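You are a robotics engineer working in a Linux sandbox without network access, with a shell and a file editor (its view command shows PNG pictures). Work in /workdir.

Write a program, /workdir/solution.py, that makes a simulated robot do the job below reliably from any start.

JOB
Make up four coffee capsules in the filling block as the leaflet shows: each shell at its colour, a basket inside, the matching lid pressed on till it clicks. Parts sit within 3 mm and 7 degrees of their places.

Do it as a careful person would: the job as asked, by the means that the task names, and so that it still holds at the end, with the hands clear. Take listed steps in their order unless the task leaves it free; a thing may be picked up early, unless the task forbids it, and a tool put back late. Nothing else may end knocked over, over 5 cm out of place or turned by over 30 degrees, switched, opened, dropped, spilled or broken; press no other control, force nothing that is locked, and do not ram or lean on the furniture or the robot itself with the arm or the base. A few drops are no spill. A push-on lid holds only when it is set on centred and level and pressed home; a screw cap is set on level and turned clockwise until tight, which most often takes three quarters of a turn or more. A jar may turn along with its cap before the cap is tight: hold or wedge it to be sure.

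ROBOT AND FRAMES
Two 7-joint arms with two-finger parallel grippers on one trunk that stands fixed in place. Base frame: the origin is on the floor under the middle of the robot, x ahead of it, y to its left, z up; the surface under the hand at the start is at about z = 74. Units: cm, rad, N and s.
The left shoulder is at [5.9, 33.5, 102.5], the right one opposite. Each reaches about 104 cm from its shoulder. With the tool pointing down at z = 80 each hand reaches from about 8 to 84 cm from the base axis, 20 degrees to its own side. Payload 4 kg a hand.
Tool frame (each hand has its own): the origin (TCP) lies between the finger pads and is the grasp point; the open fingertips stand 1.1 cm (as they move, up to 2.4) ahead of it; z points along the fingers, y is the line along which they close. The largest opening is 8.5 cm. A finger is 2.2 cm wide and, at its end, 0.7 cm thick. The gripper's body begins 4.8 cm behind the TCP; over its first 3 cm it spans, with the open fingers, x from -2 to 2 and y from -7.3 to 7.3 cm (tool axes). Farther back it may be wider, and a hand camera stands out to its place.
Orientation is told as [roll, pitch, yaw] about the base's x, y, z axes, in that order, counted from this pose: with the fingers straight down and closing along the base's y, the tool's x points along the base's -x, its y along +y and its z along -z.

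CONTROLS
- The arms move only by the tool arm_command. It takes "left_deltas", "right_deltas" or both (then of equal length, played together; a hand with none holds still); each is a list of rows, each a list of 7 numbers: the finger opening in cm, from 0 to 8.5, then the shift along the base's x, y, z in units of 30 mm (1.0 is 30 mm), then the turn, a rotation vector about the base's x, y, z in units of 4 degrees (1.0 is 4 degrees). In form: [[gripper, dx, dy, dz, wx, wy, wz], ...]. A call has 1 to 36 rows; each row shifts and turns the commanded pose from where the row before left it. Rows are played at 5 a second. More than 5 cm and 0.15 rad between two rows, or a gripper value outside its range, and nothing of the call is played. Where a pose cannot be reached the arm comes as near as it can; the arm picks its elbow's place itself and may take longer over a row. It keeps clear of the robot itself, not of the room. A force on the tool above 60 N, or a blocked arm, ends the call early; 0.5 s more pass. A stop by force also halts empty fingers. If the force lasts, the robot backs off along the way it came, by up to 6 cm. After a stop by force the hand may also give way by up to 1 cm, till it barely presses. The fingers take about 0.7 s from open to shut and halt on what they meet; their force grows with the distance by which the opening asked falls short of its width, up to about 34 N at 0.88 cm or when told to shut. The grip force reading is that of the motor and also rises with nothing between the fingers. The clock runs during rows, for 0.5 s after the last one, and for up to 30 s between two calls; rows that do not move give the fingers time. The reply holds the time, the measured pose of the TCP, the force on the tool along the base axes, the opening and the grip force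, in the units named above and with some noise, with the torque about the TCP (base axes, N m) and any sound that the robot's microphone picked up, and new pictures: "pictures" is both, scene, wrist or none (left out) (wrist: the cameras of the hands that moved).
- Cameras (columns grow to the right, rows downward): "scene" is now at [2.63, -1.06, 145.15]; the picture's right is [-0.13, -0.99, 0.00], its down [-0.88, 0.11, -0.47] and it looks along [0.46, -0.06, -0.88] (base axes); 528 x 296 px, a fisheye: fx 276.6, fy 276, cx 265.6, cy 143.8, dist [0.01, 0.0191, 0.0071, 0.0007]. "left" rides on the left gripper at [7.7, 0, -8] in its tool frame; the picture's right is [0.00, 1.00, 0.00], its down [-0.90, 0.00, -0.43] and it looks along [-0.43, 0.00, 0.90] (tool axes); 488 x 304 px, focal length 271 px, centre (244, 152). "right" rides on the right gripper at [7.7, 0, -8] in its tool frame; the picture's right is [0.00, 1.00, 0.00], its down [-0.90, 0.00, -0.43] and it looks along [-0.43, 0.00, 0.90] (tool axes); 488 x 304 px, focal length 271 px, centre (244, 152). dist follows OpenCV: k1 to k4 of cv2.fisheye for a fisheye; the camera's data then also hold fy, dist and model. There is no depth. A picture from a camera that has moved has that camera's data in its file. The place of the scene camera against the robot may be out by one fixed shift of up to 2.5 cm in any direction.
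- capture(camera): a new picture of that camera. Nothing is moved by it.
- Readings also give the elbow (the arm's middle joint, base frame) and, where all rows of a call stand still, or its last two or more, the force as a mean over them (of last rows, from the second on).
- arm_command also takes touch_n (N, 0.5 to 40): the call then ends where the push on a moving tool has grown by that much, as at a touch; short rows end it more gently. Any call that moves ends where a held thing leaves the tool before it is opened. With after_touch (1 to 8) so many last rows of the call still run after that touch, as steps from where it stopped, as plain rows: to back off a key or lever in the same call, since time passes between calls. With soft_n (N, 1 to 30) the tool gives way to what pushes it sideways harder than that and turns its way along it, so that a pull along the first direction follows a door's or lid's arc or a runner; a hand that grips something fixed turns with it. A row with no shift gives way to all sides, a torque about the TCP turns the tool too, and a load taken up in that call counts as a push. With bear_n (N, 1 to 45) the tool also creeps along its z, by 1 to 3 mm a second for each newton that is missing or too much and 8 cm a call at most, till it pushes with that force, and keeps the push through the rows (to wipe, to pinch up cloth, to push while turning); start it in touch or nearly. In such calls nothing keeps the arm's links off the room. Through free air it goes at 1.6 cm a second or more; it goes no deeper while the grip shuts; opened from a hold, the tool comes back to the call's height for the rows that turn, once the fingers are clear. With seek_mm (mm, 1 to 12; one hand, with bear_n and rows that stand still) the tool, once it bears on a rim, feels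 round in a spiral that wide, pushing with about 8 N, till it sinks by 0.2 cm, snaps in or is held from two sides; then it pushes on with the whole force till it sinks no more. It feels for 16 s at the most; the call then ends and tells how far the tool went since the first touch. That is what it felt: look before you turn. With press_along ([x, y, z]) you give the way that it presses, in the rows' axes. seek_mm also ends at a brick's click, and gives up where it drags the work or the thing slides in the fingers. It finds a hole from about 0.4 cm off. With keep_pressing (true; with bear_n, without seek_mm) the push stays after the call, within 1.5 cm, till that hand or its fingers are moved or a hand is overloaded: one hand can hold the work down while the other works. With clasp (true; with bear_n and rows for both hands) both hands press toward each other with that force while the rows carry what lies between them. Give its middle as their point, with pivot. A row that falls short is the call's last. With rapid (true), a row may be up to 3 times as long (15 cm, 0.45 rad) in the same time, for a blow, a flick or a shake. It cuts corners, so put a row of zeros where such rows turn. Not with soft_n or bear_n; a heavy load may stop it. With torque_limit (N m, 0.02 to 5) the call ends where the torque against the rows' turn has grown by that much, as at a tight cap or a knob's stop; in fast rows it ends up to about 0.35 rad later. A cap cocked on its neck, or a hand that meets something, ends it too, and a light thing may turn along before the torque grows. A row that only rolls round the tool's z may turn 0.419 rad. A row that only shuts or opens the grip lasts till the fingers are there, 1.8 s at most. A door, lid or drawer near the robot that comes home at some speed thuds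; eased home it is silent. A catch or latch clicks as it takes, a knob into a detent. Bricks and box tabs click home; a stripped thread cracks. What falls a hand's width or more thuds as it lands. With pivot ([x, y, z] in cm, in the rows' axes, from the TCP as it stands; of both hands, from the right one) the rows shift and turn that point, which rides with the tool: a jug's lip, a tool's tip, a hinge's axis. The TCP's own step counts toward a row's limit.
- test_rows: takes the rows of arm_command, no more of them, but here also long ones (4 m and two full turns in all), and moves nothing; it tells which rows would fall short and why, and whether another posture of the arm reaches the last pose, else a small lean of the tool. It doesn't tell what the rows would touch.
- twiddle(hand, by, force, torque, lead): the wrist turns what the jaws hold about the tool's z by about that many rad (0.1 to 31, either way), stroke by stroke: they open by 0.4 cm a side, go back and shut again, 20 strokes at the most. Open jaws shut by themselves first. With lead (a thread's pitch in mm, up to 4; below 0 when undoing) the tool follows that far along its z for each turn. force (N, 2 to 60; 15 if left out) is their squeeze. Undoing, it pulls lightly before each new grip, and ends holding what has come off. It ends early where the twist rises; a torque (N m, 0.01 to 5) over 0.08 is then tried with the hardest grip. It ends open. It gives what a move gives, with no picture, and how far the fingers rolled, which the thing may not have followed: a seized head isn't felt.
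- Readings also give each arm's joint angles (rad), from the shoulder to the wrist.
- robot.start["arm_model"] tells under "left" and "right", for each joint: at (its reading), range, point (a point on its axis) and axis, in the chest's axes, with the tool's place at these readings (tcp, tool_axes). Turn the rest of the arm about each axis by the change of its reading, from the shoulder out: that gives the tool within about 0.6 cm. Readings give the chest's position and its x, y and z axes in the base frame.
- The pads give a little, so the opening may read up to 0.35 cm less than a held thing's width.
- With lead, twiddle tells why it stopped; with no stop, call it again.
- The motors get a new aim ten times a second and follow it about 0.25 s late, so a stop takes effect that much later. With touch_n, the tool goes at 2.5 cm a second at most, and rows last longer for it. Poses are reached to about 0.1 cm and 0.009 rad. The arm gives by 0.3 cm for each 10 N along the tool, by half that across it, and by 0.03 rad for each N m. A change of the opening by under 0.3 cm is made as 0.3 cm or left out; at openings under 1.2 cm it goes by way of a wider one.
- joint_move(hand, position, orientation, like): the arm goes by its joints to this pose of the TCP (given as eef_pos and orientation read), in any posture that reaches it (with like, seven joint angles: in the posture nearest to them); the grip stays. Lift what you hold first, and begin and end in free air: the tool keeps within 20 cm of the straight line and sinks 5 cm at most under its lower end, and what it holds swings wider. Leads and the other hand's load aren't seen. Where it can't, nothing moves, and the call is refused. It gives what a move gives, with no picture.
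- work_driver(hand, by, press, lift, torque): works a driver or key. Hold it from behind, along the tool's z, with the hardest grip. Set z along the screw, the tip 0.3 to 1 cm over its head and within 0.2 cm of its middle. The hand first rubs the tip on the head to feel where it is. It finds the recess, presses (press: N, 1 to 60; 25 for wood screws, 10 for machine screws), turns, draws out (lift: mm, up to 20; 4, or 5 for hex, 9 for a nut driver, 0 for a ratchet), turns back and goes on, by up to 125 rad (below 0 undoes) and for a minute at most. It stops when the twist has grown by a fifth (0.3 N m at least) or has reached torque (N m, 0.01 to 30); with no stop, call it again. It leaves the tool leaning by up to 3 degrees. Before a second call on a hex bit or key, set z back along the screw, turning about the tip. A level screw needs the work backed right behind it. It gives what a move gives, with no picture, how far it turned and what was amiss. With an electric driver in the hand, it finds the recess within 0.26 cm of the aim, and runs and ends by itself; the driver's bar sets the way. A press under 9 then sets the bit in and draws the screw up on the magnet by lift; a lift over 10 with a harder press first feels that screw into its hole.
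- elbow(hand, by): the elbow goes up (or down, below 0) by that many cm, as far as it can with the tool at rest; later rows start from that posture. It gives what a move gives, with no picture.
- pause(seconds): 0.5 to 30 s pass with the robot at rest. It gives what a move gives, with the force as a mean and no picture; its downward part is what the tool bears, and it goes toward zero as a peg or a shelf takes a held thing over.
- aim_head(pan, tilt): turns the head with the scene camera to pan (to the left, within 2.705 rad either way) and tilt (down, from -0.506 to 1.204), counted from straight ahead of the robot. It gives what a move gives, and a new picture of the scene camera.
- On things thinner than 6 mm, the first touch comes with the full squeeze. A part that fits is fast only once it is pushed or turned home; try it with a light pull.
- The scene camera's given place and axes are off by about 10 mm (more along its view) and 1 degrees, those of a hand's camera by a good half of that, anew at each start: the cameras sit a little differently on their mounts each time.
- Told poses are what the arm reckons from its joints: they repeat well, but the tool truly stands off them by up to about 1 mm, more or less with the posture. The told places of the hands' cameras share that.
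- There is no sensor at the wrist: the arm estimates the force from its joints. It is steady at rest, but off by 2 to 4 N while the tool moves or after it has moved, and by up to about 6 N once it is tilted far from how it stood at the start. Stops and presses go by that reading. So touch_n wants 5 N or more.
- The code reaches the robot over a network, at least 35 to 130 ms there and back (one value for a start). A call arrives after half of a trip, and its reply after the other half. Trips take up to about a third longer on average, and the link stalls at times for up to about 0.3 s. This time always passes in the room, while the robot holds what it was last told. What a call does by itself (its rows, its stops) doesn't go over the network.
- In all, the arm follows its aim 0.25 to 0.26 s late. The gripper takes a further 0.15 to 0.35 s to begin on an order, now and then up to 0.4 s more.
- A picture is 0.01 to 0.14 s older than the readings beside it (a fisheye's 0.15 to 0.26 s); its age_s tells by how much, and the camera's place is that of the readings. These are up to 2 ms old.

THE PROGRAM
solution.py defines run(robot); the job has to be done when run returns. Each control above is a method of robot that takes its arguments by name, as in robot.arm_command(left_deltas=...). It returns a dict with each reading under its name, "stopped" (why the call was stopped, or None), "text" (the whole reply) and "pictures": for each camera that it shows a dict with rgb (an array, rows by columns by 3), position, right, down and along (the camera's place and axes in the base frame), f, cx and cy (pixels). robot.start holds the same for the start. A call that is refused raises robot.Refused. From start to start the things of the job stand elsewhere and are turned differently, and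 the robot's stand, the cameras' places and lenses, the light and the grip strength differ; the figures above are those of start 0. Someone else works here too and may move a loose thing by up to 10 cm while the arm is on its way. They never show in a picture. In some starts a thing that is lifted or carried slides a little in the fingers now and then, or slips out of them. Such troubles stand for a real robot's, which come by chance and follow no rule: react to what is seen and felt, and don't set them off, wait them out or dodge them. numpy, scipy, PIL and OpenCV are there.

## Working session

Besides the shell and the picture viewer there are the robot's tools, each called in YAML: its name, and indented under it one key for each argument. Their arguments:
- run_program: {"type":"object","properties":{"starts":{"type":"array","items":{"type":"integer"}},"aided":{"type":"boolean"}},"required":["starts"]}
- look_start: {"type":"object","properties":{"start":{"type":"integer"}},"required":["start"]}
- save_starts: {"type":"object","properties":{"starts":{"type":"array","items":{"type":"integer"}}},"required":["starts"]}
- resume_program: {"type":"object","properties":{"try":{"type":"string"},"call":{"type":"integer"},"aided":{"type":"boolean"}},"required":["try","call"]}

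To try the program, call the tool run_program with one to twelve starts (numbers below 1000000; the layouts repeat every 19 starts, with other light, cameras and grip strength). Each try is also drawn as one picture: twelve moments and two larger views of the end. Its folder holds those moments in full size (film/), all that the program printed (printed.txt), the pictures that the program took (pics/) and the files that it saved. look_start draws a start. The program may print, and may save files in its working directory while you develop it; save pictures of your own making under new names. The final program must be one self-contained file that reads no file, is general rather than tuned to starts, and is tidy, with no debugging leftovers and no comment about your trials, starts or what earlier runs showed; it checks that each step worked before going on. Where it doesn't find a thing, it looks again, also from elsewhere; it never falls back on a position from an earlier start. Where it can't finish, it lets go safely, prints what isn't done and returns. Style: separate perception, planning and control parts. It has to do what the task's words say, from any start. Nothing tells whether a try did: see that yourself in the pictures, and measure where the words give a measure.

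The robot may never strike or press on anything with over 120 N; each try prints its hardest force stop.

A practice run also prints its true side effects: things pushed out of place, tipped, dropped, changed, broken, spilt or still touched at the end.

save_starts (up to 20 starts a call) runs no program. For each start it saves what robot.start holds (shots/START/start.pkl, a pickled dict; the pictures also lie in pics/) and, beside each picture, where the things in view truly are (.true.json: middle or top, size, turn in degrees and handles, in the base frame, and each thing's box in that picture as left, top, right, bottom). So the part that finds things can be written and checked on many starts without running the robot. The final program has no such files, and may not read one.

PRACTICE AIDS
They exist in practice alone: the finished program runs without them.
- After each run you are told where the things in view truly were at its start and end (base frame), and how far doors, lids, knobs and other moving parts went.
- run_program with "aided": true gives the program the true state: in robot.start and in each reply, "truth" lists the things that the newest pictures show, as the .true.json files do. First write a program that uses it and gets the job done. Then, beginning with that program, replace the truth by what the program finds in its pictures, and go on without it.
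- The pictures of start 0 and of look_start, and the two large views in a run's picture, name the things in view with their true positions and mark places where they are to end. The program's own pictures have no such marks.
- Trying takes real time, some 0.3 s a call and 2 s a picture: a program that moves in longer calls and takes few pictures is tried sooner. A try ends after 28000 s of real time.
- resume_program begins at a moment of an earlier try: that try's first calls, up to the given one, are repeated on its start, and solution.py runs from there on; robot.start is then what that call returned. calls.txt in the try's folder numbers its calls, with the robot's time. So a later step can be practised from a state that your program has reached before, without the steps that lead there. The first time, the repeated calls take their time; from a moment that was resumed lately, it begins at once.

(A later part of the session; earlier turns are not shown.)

```bash
cd /workdir; wc -l src/parts/*.py; cat src/parts/0_model.py src/parts/2_planning.py
```

```text
  244 src/parts/0_model.py
  426 src/parts/1_perception.py
  244 src/parts/2_planning.py
  155 src/parts/3_control.py
  337 src/parts/4_job.py
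   58 src/parts/9_dev.py
 1464 total
"""Make up four coffee capsules in the filling block: shells, then baskets, then lids.

Lengths are in cm, angles in rad, forces in N and places in the robot's base frame.
The file has five parts: the things, perception, planning, control and the job itself.
"""
import contextlib
import itertools
from dataclasses import dataclass, field, replace

import cv2
import numpy as np
from scipy.optimize import least_squares
from scipy.spatial.transform import Rotation

# ======================================================================================
# The things
# ======================================================================================

UP = np.array([0.0, 0.0, 1.0])
TABLE_Z = 74.0
LEAFLET_X = 80.0    # the leaflet stands at the back of the table; what shows beyond this is printed on it
COLOURS = ("red", "yellow", "green", "blue")


@dataclass(frozen=True)
class Kind:
    """One of the three round parts of a capsule."""

    name: str
    outline: tuple          # (radius, height) corners, from the foot up
    mark: float             # radius of the dark disc that shows in its top
    seat: float             # height of its foot over the table once it is in place
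    mouth: float            # height over the table at which it meets what takes it
    grasp_depth: float      # how far below its top the fingertips reach when it stands
    waist: float            # how far from its foot the fingers take it when it lies
    pinch: float            # by how much less than its width the fingers are asked to open
    lying_tilt: float       # of its axis when it lies on its side
    caught: tuple           # its tilt, and its middle's offset and height, when it hangs on the rim of its place

    @property
    def radius(self):
        return max(radius for radius, _ in self.outline)

    @property
    def height(self):
        return self.outline[-1][1]


SHELL = Kind("shell", ((1.78, 0.0), (2.1, 2.87), (2.54, 2.87), (2.54, 3.05), (2.2, 3.05), (2.2, 3.6)),
             mark=2.0, seat=1.6, mouth=3.4, grasp_depth=1.6, waist=2.9, pinch=0.48,
             lying_tilt=1.31, caught=(0.63, 0.35, 4.3))
BASKET = Kind("basket", ((1.52, 0.0), (1.93, 3.45), (1.93, 4.32)),
              mark=1.76, seat=1.9, mouth=5.2, grasp_depth=0.9, waist=3.1, pinch=0.46,
              lying_tilt=1.46, caught=(0.85, 1.1, 6.2))
LID = Kind("lid", ((2.55, 0.0), (2.5, 1.9), (2.4, 2.0)),
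           mark=0.6, seat=4.65, mouth=6.2, grasp_depth=1.5, waist=1.0, pinch=1.3,
           lying_tilt=1.59, caught=(0.79, 2.2, 5.9))
KINDS = (SHELL, BASKET, LID)    # in the leaflet's order


@dataclass(frozen=True, eq=False)
class Part:
    """A part, by the middle of its foot and its axis. A basket has the colour of its coffee."""

    kind: Kind
    colour: str
    foot: np.ndarray
    axis: np.ndarray = field(default_factory=UP.copy)
    sunk: bool = False      # it sits in a pocket, so that only its upper end shows
    propped: bool = False   # it leans on something, so that it may have any tilt
    score: float = 0.0      # how well it fitted the picture, from 0 to 1

    @property
    def top(self):
        return self.foot + self.kind.height * self.axis

    @property
    def middle(self):
        return (self.foot + self.top) / 2

    @property
    def tilt(self):
        return np.arccos(np.clip(self.axis[2], -1, 1))

    @property
    def upright(self):
        return self.tilt < 0.5

    @property
    def lying(self):
        return not (self.upright or self.inverted)

    @property
    def inverted(self):
        return self.tilt > np.pi - 0.5

    @property
    def heading(self):
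        """The level direction in which the top of a lying part points."""
        return np.arctan2(self.axis[1], self.axis[0])

    @property
    def frame(self):
        return Rotation.from_euler("yz", [self.tilt, self.heading]).as_matrix()

    @property
    def z_range(self):
        """The heights of its lowest and its highest point."""
        radii, heights = np.array(self.kind.outline).T
        centres, spreads = self.foot[2] + heights * self.axis[2], radii * np.sin(self.tilt)
        return min(centres - spreads), max(centres + spreads)

    def endwise(self, closing):
        """Whether fingers that close along this line take it by its ends."""
        return abs(self.axis @ closing) > 0.7

    def width(self, closing):
        """How wide it is where fingers that close along this line take it."""
        radii, heights = np.array(self.kind.outline).T
        if self.endwise(closing):
            return self.kind.height + 0.5
        return 2 * (np.interp(self.kind.height / 2, heights, radii) if self.inverted else self.kind.radius)

    def shifted(self, by):
        return replace(self, foot=self.foot + by)

    def centred_on(self, place):
        return self.shifted((place - self.middle) * [1, 1, 0])

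    def turned(self, rotation_vector):
        axis = Rotation.from_rotvec(rotation_vector).apply(self.axis)
        return replace(self, foot=self.middle - self.kind.height / 2 * axis, axis=axis)

    def posed(self, middle, tilt, heading, propped):
        axis = np.sin(tilt) * direction(heading) + np.cos(tilt) * UP
        return Part(self.kind, self.colour, middle - self.kind.height / 2 * axis, axis, propped=propped)

    def resting_on(self, z):
        return self.shifted((z - self.z_range[0]) * UP)

    def is_like(self, other):
        return self.kind is other.kind and self.colour == other.colour


@dataclass(frozen=True, eq=False)
class Block:
    """The filling block: a row of four coloured dots, each beside a pocket."""

    middle: np.ndarray  # of the row of dots, on the top face
    heading: float      # of that row, such that the pockets lie to its left
    colours: tuple      # of the dots, along the heading
    doubt: float = 3.0  # by how much its place may be off

    HEIGHT, LENGTH, WIDTH = 3.4, 31.0, 9.0
    PITCH, DOT_RADIUS, POCKET_RADIUS = 7.5, 0.65, 2.15
    DOT_TO_POCKET, DOT_TO_CENTRE = 3.55, 3.25

    @property
    def along(self):
        return direction(self.heading)

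    @property
    def across(self):
        return np.cross(UP, self.along)

    @property
    def centre(self):
        return self.middle + self.DOT_TO_CENTRE * self.across

    def dot(self, colour):
        return self.middle + (self.colours.index(colour) - 1.5) * self.PITCH * self.along

    def pocket(self, colour):
        return self.dot(colour) + self.DOT_TO_POCKET * self.across

    def seated(self, kind, colour):
        """The part of this kind as it belongs in the pocket of this colour."""
        foot = self.pocket(colour) + (kind.seat - self.HEIGHT) * UP
        return Part(kind, "brown" if kind is BASKET else colour, foot, sunk=True)

    def from_pockets(self, point):
        return min(span(point, self.pocket(colour)) for colour in self.colours)

    def outside(self, points):
        """How far points lie outside the block as seen from above; below 0 is inside."""
        offset = points - self.centre
        return np.maximum(abs(offset @ self.along) - self.LENGTH / 2, abs(offset @ self.across) - self.WIDTH / 2)


@dataclass
class Scene:
    """What is known of the table: the block, the parts as last seen, and where a hand has met trouble."""

    block: Block
    parts: list = field(default_factory=list)
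    shunned: list = field(default_factory=list)

    def others(self, part):
        return [other for other in self.parts if span(other.middle, part.middle) > 2.5]

    def forget(self, part):
        self.parts = self.others(part)

    def note(self, seen):
        for part in seen:
            self.parts = [other for other in self.others(part) if part.kind is BASKET or not other.is_like(part)]
        self.parts += seen

    def candidates(self, goal):
        """The known parts that could serve for a goal: those in the way, the nearest upright ones, fallen ones."""
        def rank(part):
            if part.upright and not part.propped:
                return 1, span(part.foot, goal.foot)
            return 0 if part.propped else 2, -part.score

        homes = [self.block.seated(goal.kind, colour) for colour in COLOURS]
        taken = [home.foot for home in homes if home.is_like(goal) and span(home.foot, goal.foot) > 1]
        free = [part for part in self.parts
                if part.is_like(goal) and not (part.sunk and any(span(part.foot, home) < 1.5 for home in taken))]
        return sorted(free, key=rank)


def span(a, b):
    """The level distance between two places."""
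    return np.hypot(a[..., 0] - b[..., 0], a[..., 1] - b[..., 1])


def direction(angle):
    return np.stack([np.cos(angle), np.sin(angle), np.zeros_like(angle)], axis=-1)


def circle(centre, radius):
    return centre + radius * direction(np.linspace(0, 2 * np.pi, 48, endpoint=False))


def fingertip(opening):
    """How far the fingertips stand ahead of the TCP."""
    return np.interp(opening, [0.0, 3.85, 5.0, 6.5, 8.5], [2.35, 2.21, 2.04, 1.72, 1.05])


def tool_axes(orientation):
    return Rotation.from_euler("xyz", orientation).as_matrix() @ np.diag([-1.0, 1.0, -1.0])


# ======================================================================================
# Planning
# ======================================================================================

OUTWARD = {"left": 1, "right": -1}
SHOULDERS = {side: np.array([5.9, 33.5 * sign, 102.5]) for side, sign in OUTWARD.items()}
UPPER_ARM, FOREARM, WRIST_TO_TCP = 42.1, 31.4, 30.95
ARM_REACH = (27.0, 72.0)            # from the shoulder to the wrist
TURNS = np.arange(0.3, 3.5, 0.1)    # of the hand, outward from the arm's bearing
SIDEWAYS = (1.0, 2.1)               # the turns at which the hand can lean far both ways
LEANS = (0.0, 0.1, 0.2, 0.3, -0.1, -0.2)
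FAR_LEANS = (0.6, -0.97)            # as far as the camera and the gripper's body stay off the table
CARRY_HEIGHT = 7.5                  # of a carried part's foot over the table
LOOK_HEIGHT = 12.0                  # of the TCP over the table, for close looks and for travel


@dataclass(frozen=True, eq=False)
class Pose:
    """A place of the TCP, with the hand turned by yaw and its fingers tipped forward by lean."""

    position: np.ndarray
    yaw: float
    lean: float = 0.0

    @property
    def axes(self):
        return Rotation.from_euler("yz", [-self.lean, self.yaw]).as_matrix() @ np.diag([-1.0, 1.0, -1.0])

    def shifted(self, by):
        return replace(self, position=self.position + by)

    def at_height(self, z):
        return self.shifted((z - self.position[2]) * UP)


@dataclass(frozen=True, eq=False)
class Plan:
    """Which hand moves a part, and its poses where it takes the part and where it lets go."""

    side: str
    pick: Pose
    place: Pose


def bearing(side, point):
    return np.arctan2(point[1] - SHOULDERS[side][1], point[0] - SHOULDERS[side][0])


def yaw_at(side, point, turn):
    return bearing(side, point) + OUTWARD[side] * turn


def turn_at(side, point, yaw):
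    return OUTWARD[side] * (yaw - bearing(side, point))


def nearest_angle(angle, near, period=2 * np.pi):
    return angle + period * np.round((near - angle) / period)


def shoulder_to_wrist(side, pose):
    return pose.position - WRIST_TO_TCP * pose.axes[:, 2] - SHOULDERS[side]


def in_reach(side, pose):
    """Whether the arm reaches a pose without stretching out, folding up or swinging back over its shoulder."""
    arm = shoulder_to_wrist(side, pose)
    return ARM_REACH[0] < np.linalg.norm(arm) < ARM_REACH[1] and np.linalg.norm(arm - UPPER_ARM * UP) > FOREARM


def easy_pose(side, place, height, turn=0.3, lean=0.0):
    """A pose at this height over the table and at this place, or as near to it as the arm reaches."""
    outward = direction(bearing(side, place))
    pose = Pose(np.append(place[:2], TABLE_Z + height), yaw_at(side, place, turn), lean)
    nearby = (pose.shifted(by * outward) for by in sorted(range(-50, 30, 2), key=abs))
    return next((each for each in nearby if in_reach(side, each)), pose)


def parking_pose(side):
    return easy_pose(side, [36.0, 48.0 * OUTWARD[side]], 26)


def lookouts(side):
    """High poses that between them show this hand's side of the table, starting at its middle."""
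    places = [(40, 4), (38, 24), (56, 24), (56, 42), (28, 40), (24, 12), (56, 4)]
    return [easy_pose(side, [x, y * OUTWARD[side]], 36) for x, y in places]


def lookout_over(side, place):
    """A pose that shows the table for a good hand's width round this place."""
    return easy_pose(side, place - 4 * direction(bearing(side, place)), 26)


def calibration_poses(side, block):
    """Poses over the block, turned and raised so that they tell the camera's mount from the block's place."""
    views = [(0, 22, 0.5, 0.0), (-7, 10, 0.4, 0.0), (7, 12, 0.4, 0.3), (0, 18, 1.4, 0.0),
             (0, 22, 2.3, 0.0), (0, 20, 3.2, 0.0), (4, 11, 3.2, 0.0)]
    return [easy_pose(side, block.middle + along * block.along, *rest) for along, *rest in views]


def approach_opening(part, pose):
    return part.width(pose.axes[:, 1]) + 1.4


def grasp_pose(part, yaw, lean):
    kind, pose = part.kind, Pose(part.middle, yaw, lean)
    _, closing, forward = pose.axes.T
    if part.lying:
        tips = (kind.waist - kind.height / 2) * np.cross(closing, np.cross(part.axis, closing)) + 0.8 * forward
    elif part.inverted:
        tips = 0.2 * UP
    else:
        tips = (kind.height / 2 - kind.grasp_depth + 0.8 * abs(np.sin(lean))) * UP
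    return pose.shifted(tips - fingertip(part.width(closing)) * forward)


def pressing_pose(lid, yaw, lean):
    """The pose in which the lowest edge of the shut fingertips meets the middle of a lid."""
    tips = Pose(lid.top, yaw, lean)
    return tips.shifted(-tips.axes @ [1.1 * np.sign(lean), 0.0, fingertip(0.0)])


def hand_points(opening):
    """Points on the fingers, the gripper's body, its camera and the wrist, in the tool frame."""
    half, tip = opening / 2, fingertip(opening)
    section = [(half, tip), (half + 0.8, tip), (half + 1.2, tip - 2.0), (half + 2.4, tip - 3.7),
               (7.3, -4.8), (0.0, -4.8)]
    gripper = [(x, sign * y, z) for y, z in section for x in (-1.1, 0.0, 1.1) for sign in (-1, 1)]
    camera = list(itertools.product((5.0, 7.5, 10.0), (-2.5, 0.0, 2.5), (-6.0,)))
    wrist = list(itertools.product((-4.0, 4.0), (-3.0, 0.0, 3.0), (-9.0, -13.0)))
    return np.array(gripper + camera + wrist)


def clearance(pose, part, scene):
    """The least gap between the open hand at a part and whatever else stands there or may stand there."""
    block, points = scene.block, pose.position + hand_points(approach_opening(part, pose)) @ pose.axes.T
    capsules = [block.seated(LID, colour) for colour in COLOURS]
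    gaps = [np.maximum(span(points, other.middle) - other.kind.radius - 0.6 * other.lying,
                       points[:, 2] - other.z_range[1])
            for other in scene.parts + capsules if span(other.middle, part.middle) > 2.5]
    if block.outside(part.middle) > 0:
        gaps.append(np.maximum(block.outside(points), points[:, 2] - block.middle[2]))
    leaflet_foot = max(part.middle[0], block.centre[0] + 12) + part.kind.radius + 2
    gaps.append(leaflet_foot + 0.3 * (points[:, 2] - TABLE_Z) - points[:, 0])
    return np.min(gaps)


def grasp_cost(side, pose, part, scene):
    """How awkward it is for a hand to be at a part in this pose; infinite where it is not to be tried."""
    troubles = sum(hand == side and span(other.position, pose.position) < 4 and abs(other.yaw - pose.yaw) < 0.35
                   for hand, other in scene.shunned)
    if troubles > 1 or not (in_reach(side, pose) and in_reach(side, pose.at_height(TABLE_Z + LOOK_HEIGHT))):
        return np.inf
    crowding = max(0.0, 0.8 - clearance(pose, part, scene))
    twist = abs(turn_at(side, part.middle, pose.yaw) - 0.5)
    stretch = np.linalg.norm(shoulder_to_wrist(side, pose))
    return 8 * crowding + 4 * part.endwise(pose.axes[:, 1]) + 2 * troubles + 0.5 * twist + 0.03 * stretch


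def best_grasp(side, lean, part, scene):
    """Cost and pose of the best way for this hand to hold a part where it is."""
    yaws = yaw_at(side, part.middle, TURNS)
    if part.lying:
        square = nearest_angle(part.heading, yaws, np.pi if part.propped else np.pi / 2)
        yaws = square[abs(square - yaws) <= 0.05]
    poses = [grasp_pose(part, yaw, lean) for yaw in yaws]
    return min(((grasp_cost(side, pose, part, scene), pose) for pose in poses), key=lambda option: option[0])


def refined_grasp(plan, part, scene):
    """The planned grasp, suited to the part and its neighbours as they are seen from close by."""
    if part.upright:
        cost, pose = best_grasp(plan.side, plan.pick.lean, part, scene)
        if np.isfinite(cost):
            return pose
    yaw = nearest_angle(part.heading, plan.pick.yaw, np.pi / 2) if part.lying else plan.pick.yaw
    return grasp_pose(part, yaw, plan.pick.lean)


def cheapest(options):
    """Of pairs of cost and plan, the plan that costs least; None if none will do."""
    cost, plan = min(options, key=lambda option: option[0], default=(np.inf, None))
    return plan if np.isfinite(cost) else None


def plan_transfer(part, goal, scene):
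    """The best plan to take a part to a goal with one lean, so that it does not tilt; None if there is none."""
    options = []
    for side, lean in itertools.product(OUTWARD, LEANS):
        (pick_cost, pick), (place_cost, place) = (best_grasp(side, lean, end, scene) for end in (part, goal))
        options.append((pick_cost + place_cost + 6 * abs(lean), Plan(side, pick, place)))
    return cheapest(options)


def plan_righting(part, scene):
    """A plan to swing a fallen part a quarter turn toward upright on the spot; None if it lies badly for that."""
    swing, options = min(part.tilt, np.pi / 2), []
    for side, (first, last) in itertools.product(OUTWARD, itertools.permutations(FAR_LEANS)):
        yaw = yaw_at(side, part.middle, np.mean(SIDEWAYS))
        if part.lying:
            yaw = nearest_angle(part.heading + np.pi * (first > last), yaw)
        pick = grasp_pose(part, yaw, first * swing / abs(first - last))
        place = replace(pick, lean=last * swing / abs(first - last))
        if SIDEWAYS[0] < turn_at(side, part.middle, yaw) < SIDEWAYS[1] and clearance(pick, part, scene) > 0.5:
            cost = sum(grasp_cost(side, pose, part, scene) for pose in (pick, place))
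            options.append((cost if clearance(place, part, scene) > 0.5 else np.inf, Plan(side, pick, place)))
    return cheapest(options)


def route(start, end, block):
    """Places on the way that lead a carried part round the block and into it from a long side."""
    if block.outside(start) < 0 or block.outside(end) > 0:
        return []
    lane = block.WIDTH / 2 + 3.5
    sideways = (start - block.centre) @ block.across
    edge = block.centre + np.copysign(lane, sideways) * block.across
    abreast = [edge + ((place - edge) @ block.along) * block.along for place in (start, end)]
    return abreast if abs(sideways) < lane - 2 and span(*abreast) > 4 else abreast[1:]


def free_spot(side, near, scene):
    """A place on the bare table before the block, with room for this hand to lean both ways there."""
    def room(point):
        gaps = [span(point, other.middle) - other.kind.radius for other in scene.parts]
        return min(gaps + [scene.block.outside(point)])

    def worth(spot):
        reach = 11 * direction(yaw_at(side, spot, np.mean(SIDEWAYS)))
        troubles = sum(span(pose.position, spot) < 5 for _, pose in scene.shunned)
        space = min(room(spot) - 3, room(spot + reach), room(spot - reach), 7.0)
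        return space - 0.04 * span(spot, near) - 3 * troubles

    grid = itertools.product(range(35, 50, 2), range(0, 33, 2))
    return max((np.array([x, y * OUTWARD[side], TABLE_Z]) for x, y in grid), key=worth)


def resting_yaw(side, spot, part, yaw):
    """The yaw at which to put down a part that is held at this yaw: such that one that lies can be righted there."""
    if not part.lying:
        return yaw_at(side, spot, 0.5)
    wanted = yaw + yaw_at(side, spot, np.mean(SIDEWAYS)) - part.heading
    return nearest_angle(wanted, yaw_at(side, spot, np.mean(TURNS)), np.pi)
```

```bash
cd /workdir; cat src/parts/3_control.py; cat tools/mk.sh; cat tools/ed.py
```

```text
# ======================================================================================
# Control
# ======================================================================================

ROW_SHIFT, ROW_TURN = 3.0, np.radians(4)
FREE_STEP, CARRY_STEP, FINE_STEP, TURN_STEP = 3.0, 1.3, 0.3, 0.12   # for each row
MOST_ROWS = 24      # so that one call turns a hand by less than half a turn
TOUCH_FORCE = 6.0
ENDWISE_PINCH = 1.5
EASY_JOINTS = [-0.5, 0.5, -1.1, 1.5, 0.5, 1.4, 2.45]


class Setback(Exception):
    """A step did not work as meant; it may well work when begun afresh."""


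class Hand:
    """One arm with its gripper and camera, and the part that it holds."""

    def __init__(self, robot, side):
        self.robot, self.side = robot, side
        self.mount = np.zeros(6)    # how the camera's shift and turn differ from what the robot tells
        self.opening = 8.5          # as asked of the fingers
        self.yaw = 0.0              # as last read, counted on beyond half a turn
        self.load = None            # the held part, in the tool frame
        self.clicked = False        # a click was heard while this hand worked
        self.read(robot.start)

    # ---- readings

    @property
    def gap(self):
        return self.reply[f"{self.side}_finger_gap"]

    @property
    def position(self):
        return np.array(self.reply[f"{self.side}_eef_pos"])

    @property
    def axes(self):
        return tool_axes(self.reply[f"{self.side}_orientation"])

    @property
    def pose(self):
        return Pose(self.position, self.yaw, np.arcsin(-self.axes[2, 0]))

    @property
    def twisted(self):
        """Whether the upper arm has swung back over the shoulder, where the joints soon run out."""
        return self.reply[f"{self.side}_joint angles"][1] < 0

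    def read(self, reply):
        self.reply = reply
        self.yaw = nearest_angle(np.arctan2(-self.axes[0, 1], self.axes[1, 1]), self.yaw)
        sounds = [line for line in reply["text"].splitlines() if line.startswith("heard")]
        self.clicked |= any("snap" in sound or "click" in sound for sound in sounds)

    def call(self, control, **arguments):
        try:
            self.read(control(**arguments))
        except self.robot.Refused as refusal:
            raise Setback(f"the robot refused: {refusal}") from refusal

    def look(self):
        self.play(np.zeros((1, 6)), pictures="wrist")
        return View(self.reply, self.side, self.mount)

    # ---- moves

    def play(self, rows, **options):
        """Play rows of shifts and turns, until something stops them."""
        for batch in np.array_split(rows, np.ceil(len(rows) / MOST_ROWS)):
            deltas = [[float(value) for value in (self.opening, *row)] for row in batch]
            self.call(self.robot.arm_command, **{f"{self.side}_deltas": deltas}, **options)
            if self.reply["stopped"]:
                return

    def move(self, pose, step, **options):
        """Go straight from where the hand is to a pose, until something stops it."""
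        start, end = (np.r_[each.position, each.yaw, each.lean] for each in (self.pose, pose))
        count = max(np.linalg.norm((end - start)[:3]) / step, np.linalg.norm((end - start)[3:]) / TURN_STEP, 1)
        poses = [Pose(values[:3], *values[3:]) for values in np.linspace(start, end, int(np.ceil(count)) + 1)]
        frames = Rotation.from_matrix([self.axes] + [each.axes for each in poses[1:]])
        shifts = np.diff([each.position for each in poses], axis=0)
        self.play(np.c_[shifts / ROW_SHIFT, (frames[1:] * frames[:-1].inv()).as_rotvec() / ROW_TURN], **options)

    def go(self, pose):
        """Go to a pose through free air, and make sure of being there with the load, if any."""
        for _ in range(3):
            self.move(pose, CARRY_STEP if self.load else FREE_STEP)
            self.check_load()
            turn = Rotation.from_matrix(pose.axes @ self.axes.T).magnitude()
            if np.linalg.norm(self.position - pose.position) < 0.4 and turn < 0.025:
                return
            if self.reply["stopped"] and "left the tool" not in self.reply["stopped"]:
                break
        raise Setback(f"the {self.side} hand did not get to {np.round(pose.position)}")

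    def lower(self, pose):
        """Go gently to a pose until something is touched; gives the height that is left."""
        self.move(pose, FINE_STEP, touch_n=TOUCH_FORCE)
        return self.position[2] - pose.position[2]

    def rise(self, z):
        if self.position[2] < z - 0.5:
            self.go(self.pose.at_height(z))

    def press_down(self, force):
        self.play(np.zeros((8, 6)), bear_n=force, press_along=[0, 0, -1])

    def unfold(self):
        """Bring the arm from whatever posture it has into one with room in all joints."""
        pose = {"position": [44.0, 28.0 * OUTWARD[self.side], TABLE_Z + 34],
                "orientation": [0.0, -self.pose.lean if self.load else 0.0, 0.0]}
        with contextlib.suppress(Setback):
            self.move(self.pose.at_height(max(self.position[2], TABLE_Z + 22)), CARRY_STEP)
            if self.position[2] > TABLE_Z + 16:
                self.call(self.robot.joint_move, hand=self.side, like=EASY_JOINTS, **pose)
                self.yaw = nearest_angle(self.yaw, 0.0)

    # ---- the fingers and their load

    def set_opening(self, opening):
        self.opening = opening
        self.play(np.zeros((3, 6)))

    def grip(self, part):
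        closing = self.axes[:, 1]
        self.set_opening(part.width(closing) - (ENDWISE_PINCH if part.endwise(closing) else part.kind.pinch))
        self.note_load(part.shifted(((self.position - part.middle) @ closing) * closing))
        self.check_load()

    def release(self):
        width, self.load = self.held.width(self.axes[:, 1]), None
        self.set_opening(width + 1.0)

    def note_load(self, part):
        self.load = Part(part.kind, part.colour, (part.foot - self.position) @ self.axes, part.axis @ self.axes)

    def check_load(self):
        if self.load and self.gap < self.opening + 0.15:
            name, self.load = self.load.kind.name, None
            raise Setback(f"the {name} is not between the fingers")

    @property
    def held(self):
        """The held part where it is now."""
        return replace(self.load, foot=self.position + self.axes @ self.load.foot, axis=self.axes @ self.load.axis)

    def pose_holding(self, middle, yaw, lean=None):
        """The pose that has the held part's middle at this place; with no lean given, the part is upright."""
        pose = Pose(middle, yaw, np.arctan2(-self.load.axis[0], -self.load.axis[2]) if lean is None else lean)
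        return pose.shifted(-pose.axes @ self.load.middle)


#!/bin/bash
cd /workdir; cat src/parts/[0-8]_*.py > src/main.py
if [ "$1" = dev ]; then cat src/main.py src/parts/9_dev.py > solution.py; fi
if [ "$1" = final ]; then cp src/main.py solution.py; fi
def sub(f,a,b,n=1):
    p='/workdir/src/parts/'+f;s=open(p).read();assert s.count(a)>=1,(f,a);assert n==0 or s.count(a)==n,(f,a,s.count(a));open(p,'w').write(s.replace(a,b))
m,p,pl,c,j='0_model.py','1_perception.py','2_planning.py','3_control.py','4_job.py'
```

```bash
cd /workdir; cat src/parts/4_job.py
```

```text
# ======================================================================================
# The job
# ======================================================================================

ROUNDS, TRIES = 2, 10
PRESS_FORCES = (30.0, 40.0)
TRAVEL_Z = TABLE_Z + LOOK_HEIGHT


class GiveUp(Exception):
    """Trying the same again will not help."""


class Job:
    """Runs the steps of the leaflet with one hand at a time, while the other one waits aside."""

    def __init__(self, robot):
        self.hands = {side: Hand(robot, side) for side in OUTWARD}
        self.hand = self.hands["left"]
        self.scene = Scene(block=None)
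        self.strayed = None     # a part that was being handled, about where it was last
        self.done = set()       # of (kind, colour)

    @property
    def block(self):
        return self.scene.block

    @property
    def clicked(self):
        return any(hand.clicked for hand in self.hands.values())

    def run(self):
        self.prepare()
        for _, kind, colour in itertools.product(range(ROUNDS), KINDS, 2 * self.block.colours):
            earlier = {(other, colour) for other in KINDS[:KINDS.index(kind)]}
            if (kind, colour) not in self.done and earlier <= self.done:
                self.complete(kind, colour)

    def finish(self):
        self.let_go()
        with contextlib.suppress(Setback):
            self.park()
        missing = [f"{kind.name} of the {colour} capsule" for kind in KINDS for colour in COLOURS
                   if (kind, colour) not in self.done]
        print("not done: " + ", ".join(missing) if missing else "all four capsules are made up")

    # ---- getting about and looking round

    def travel(self, side, pose, opening=8.5):
        """Take an empty hand over everything on the table to a pose."""
        if side != self.hand.side:
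            self.park()
            self.hand = self.hands[side]
        if self.hand.twisted:
            self.hand.unfold()
        self.hand.rise(TRAVEL_Z)
        self.hand.opening = opening
        self.hand.go(pose)

    def park(self):
        self.travel(self.hand.side, parking_pose(self.hand.side))

    def look(self, sought=None):
        """Take a picture and note the parts in it, with any fallen ones like the sought one; gives both."""
        view = self.hand.look()
        seen = find_parts(view, self.scene, sought)
        self.scene.note(seen)
        return view, seen

    def all_lookouts(self):
        sides = sorted(OUTWARD, key=lambda side: side != self.hand.side)
        return [(side, pose) for side in sides for pose in lookouts(side)]

    def prepare(self):
        """Find the block, learn how each hand's camera sits, and look over the table."""
        for hand in self.hands.values():
            hand.unfold()
        self.hands["right"].go(parking_pose("right"))
        self.locate_block()
        for side in OUTWARD:
            self.calibrate_camera(side)
            for pose in lookouts(side)[1:3]:
                self.travel(side, pose)
                self.look()

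    def locate_block(self):
        for side, pose in 2 * self.all_lookouts():
            self.travel(side, pose)
            block = find_block(self.hand.look(), self.block and self.block.colours)
            if block:
                self.scene.block = block
                return
        raise GiveUp("the filling block was not found")

    def calibrate_camera(self, side):
        for _ in range(4):
            sightings = []
            for pose in calibration_poses(side, self.block):
                with contextlib.suppress(Setback):
                    self.travel(side, pose)
                view = self.hand.look()
                sightings.append((view.picture, sight_dots(view, self.block)))
            if sum(len(dots) >= 2 for _, dots in sightings) >= 4:
                mount, block, misfit = calibrate(sightings, self.block)
                if misfit < 0.6:
                    self.hand.mount, self.scene.block = mount, block
                    return
            self.locate_block()
        raise GiveUp(f"the {side} camera did not see the block's dots well enough")

    def choose_part(self, goal, views):
        """A part for this goal and a plan to pick it up. Goes on through the views while none is known."""
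        if self.strayed:
            strayed, self.strayed = self.strayed, None
            self.travel(self.hand.side, lookout_over(self.hand.side, strayed.middle))
            self.look(strayed)
        while True:
            for part in self.scene.candidates(goal):
                plan = plan_transfer(part, goal if part.upright else part, self.scene)
                if plan:
                    return part, plan
            if not views:
                raise GiveUp("it was not found within reach")
            self.travel(*views.pop(0))
            self.look(goal)

    # ---- one step of the leaflet

    def complete(self, kind, colour):
        """Bring one part into its place, beginning afresh after each setback."""
        views = 2 * self.all_lookouts()
        self.scene.shunned.clear()
        for hand in self.hands.values():
            hand.clicked = False
        for _ in range(TRIES):
            try:
                if self.attempt(kind, colour, views):
                    self.done.add((kind, colour))
                    return
            except (Setback, GiveUp) as trouble:
                print(f"{kind.name} of the {colour} capsule: {trouble}")
                self.shun_pose()
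                self.let_go()
                if isinstance(trouble, GiveUp):
                    return

    def shun_pose(self):
        """Have later plans keep away from the hand's present pose, so that they do not meet the same trouble."""
        self.scene.shunned.append((self.hand.side, self.hand.pose))

    def attempt(self, kind, colour, views):
        """Put a part in its place, or first work on one that has fallen over; gives whether it is in place."""
        goal = self.block.seated(kind, colour)
        part, plan = self.choose_part(goal, views)
        if not part.upright:
            self.stand_up(part, plan)
            return False
        view = self.look_at_pocket(plan)
        if not (self.clicked or in_place(view, goal)):
            if self.block.outside(part.middle) < 0.5:
                self.pick(part, plan)
                raise Setback("it sat askew on the block")
            goal = self.exact_goal(view, kind, colour)
            self.pick(part, plan)
            self.put(goal, plan.place.yaw)
            view = self.look_at_pocket(plan)
        if kind is LID:
            self.press(self.confirm(view, goal), plan.place)
            view = self.look_at_pocket(plan)
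        self.confirm(view, goal)
        return True

    def look_at_pocket(self, plan):
        self.travel(plan.side, plan.place.at_height(TRAVEL_Z), 2 * LID.radius + 1.4)
        return self.look()[0]

    def confirm(self, view, goal):
        part = in_place(view, goal)
        self.strayed = None if part else goal
        if not part:
            raise Setback("it is not seen in its place")
        return part

    def exact_goal(self, view, kind, colour):
        """The part's place, centred on what is to take it as the picture shows that."""
        goal, earlier = self.block.seated(kind, colour), KINDS[KINDS.index(kind) - 1]
        taker = None if kind is SHELL else in_place(view, self.block.seated(earlier, colour))
        if taker:
            return goal.centred_on(taker.middle)
        offset = block_offset(view, self.block)
        if offset is None:
            self.locate_block()
            self.calibrate_camera(self.hand.side)
            raise Setback("the block was not where it was seen")
        if kind is SHELL:
            return goal.shifted(offset)
        if any(part.propped for part in self.look(goal)[1]):
            raise Setback("one like it hangs in the way")
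        self.done.discard((earlier, colour))
        raise GiveUp(f"the {earlier.name} is no longer in its place")

    # ---- handling a part

    def pick(self, part, plan):
        """Close in on a part under the camera's eye and grip it."""
        self.travel(plan.side, plan.pick.at_height(TRAVEL_Z), approach_opening(part, plan.pick))
        hand, self.strayed = self.hand, part
        _, seen = self.look(None if part.upright else part)
        same = [other for other in seen if other.is_like(part) and other.axis @ part.axis > 0.9
                and np.linalg.norm(other.middle - part.middle) < 1.4]
        self.scene.forget(part)
        if not same:
            self.scene.note(seen)
            raise Setback("it is no longer where it was seen")
        part = same[0]
        grasp = refined_grasp(plan, part, self.scene)
        hand.opening = approach_opening(part, grasp)
        hand.go(grasp.at_height(TRAVEL_Z))
        hand.go(grasp.shifted((part.kind.grasp_depth + 0.8 + 2.0 * (not part.upright)) * UP))
        part = self.still_there(part)
        if hand.lower(grasp_pose(part, grasp.yaw, grasp.lean)) > 0.3:
            raise Setback("the fingers met something on the way down")
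        hand.grip(self.still_there(part))

    def still_there(self, part):
        seen = measure_part(self.hand.look(), part)
        if seen.score < FAIR_FIT or span(seen.middle, part.middle) > 0.4:
            raise Setback("it has moved")
        return seen

    def carry(self, end, yaw):
        """Lift the held part and take it to the air above a place."""
        hand, side, lean = self.hand, self.hand.side, self.hand.pose.lean
        part = hand.held
        places = [part.middle] + route(part.middle, end, self.block) + [end]
        turns = np.linspace(turn_at(side, part.middle, hand.yaw), turn_at(side, end, yaw), len(places))
        z = part.middle[2] + max(TABLE_Z + CARRY_HEIGHT - part.z_range[0], 0.0)
        try:
            for index, (place, turn) in enumerate(zip(places, turns)):
                pose = hand.pose_holding(np.append(place[:2], z), yaw_at(side, place, turn), lean)
                if index in (0, len(places) - 1) or in_reach(side, pose):
                    hand.go(pose)
        finally:
            self.strayed = part.centred_on(hand.position)

    def put(self, goal, yaw):
        """Carry the held part to its place in the block, set it in and let go."""
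        hand, kind = self.hand, goal.kind
        self.carry(goal.middle, yaw)
        hover = goal.middle + (kind.mouth - kind.seat + 0.6) * UP
        for _ in range(3):
            view = self.line_up(hover, yaw)
            if not block_in_place(view, self.block, hand.held):
                raise Setback("the block is no longer where it was seen")
            if hand.lower(hand.pose_holding(goal.middle, yaw)) < 0.35:
                hand.release()
                return
            hand.go(hand.pose_holding(hover, yaw))
        raise Setback("it does not go in")

    def line_up(self, middle, yaw):
        """Bring the held part upright to a place by sight, as it may have slid; gives the last picture."""
        hand = self.hand
        for _ in range(5):
            view = hand.look()
            hand.check_load()
            seen = measure_held(view, hand.held, hand.axes[:, 1])
            if seen.score < FAIR_FIT:
                raise Setback("it does not sit straight in the fingers")
            hand.note_load(seen)
            if span(seen.middle, middle) < 0.07 and abs(seen.middle[2] - middle[2]) < 0.3 and seen.tilt < 0.03:
                break
            hand.go(hand.pose_holding(middle, yaw))
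        return view

    def press(self, lid, pose):
        """Press a lid that lies on its capsule till it has clicked; one that will not is taken off again."""
        hand, touch = self.hand, pressing_pose(lid, pose.yaw, pose.lean)
        hand.set_opening(0.0)
        hand.go(touch.shifted(1.0 * UP))
        hand.move(touch.shifted(-0.1 * UP), FINE_STEP)
        for force in PRESS_FORCES:
            hand.press_down(force)
            if self.clicked:
                return
        self.pick(lid, Plan(hand.side, pose, pose))
        raise Setback("it did not click")

    def stand_up(self, part, plan):
        """Swing a fallen part toward upright; where it lies badly for that, move it to a better spot first."""
        righting = None if part.propped else plan_righting(part, self.scene)
        self.pick(part, righting or plan)
        if righting:
            self.put_down(part.middle, self.hand.yaw, righting.place.lean)
        else:
            self.set_aside()

    def set_aside(self):
        hand = self.hand
        spot = free_spot(hand.side, hand.position, self.scene)
        lean = None if hand.held.upright else hand.pose.lean
        self.put_down(spot, resting_yaw(hand.side, spot, hand.held, hand.yaw), lean)

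    def put_down(self, spot, yaw, lean):
        """Carry the held part to a spot, turn the hand to this lean and set the part on the table."""
        hand = self.hand
        self.carry(spot, yaw)
        hand.go(hand.pose_holding(hand.held.middle, yaw, lean))
        resting = hand.held.resting_on(TABLE_Z)
        if hand.lower(hand.pose.shifted(resting.foot - hand.held.foot - 0.2 * UP)) > 1.2:
            raise Setback("it did not come down on the table")
        hand.release()
        self.scene.note([resting])

    def let_go(self):
        """Put down whatever is held: on a free spot, or failing that straight below."""
        hand = self.hand
        for _ in range(3):
            try:
                if hand.load:
                    self.set_aside()
            except Setback:
                self.shun_pose()
                hand.unfold()
        if hand.load:
            hand.lower(hand.pose.shifted((TABLE_Z - hand.held.z_range[0]) * UP))
            hand.release()


def run(robot):
    job = Job(robot)
    try:
        job.run()
    except (Setback, GiveUp) as trouble:
        print(f"stopped: {trouble}")
    finally:
        job.finish()
```

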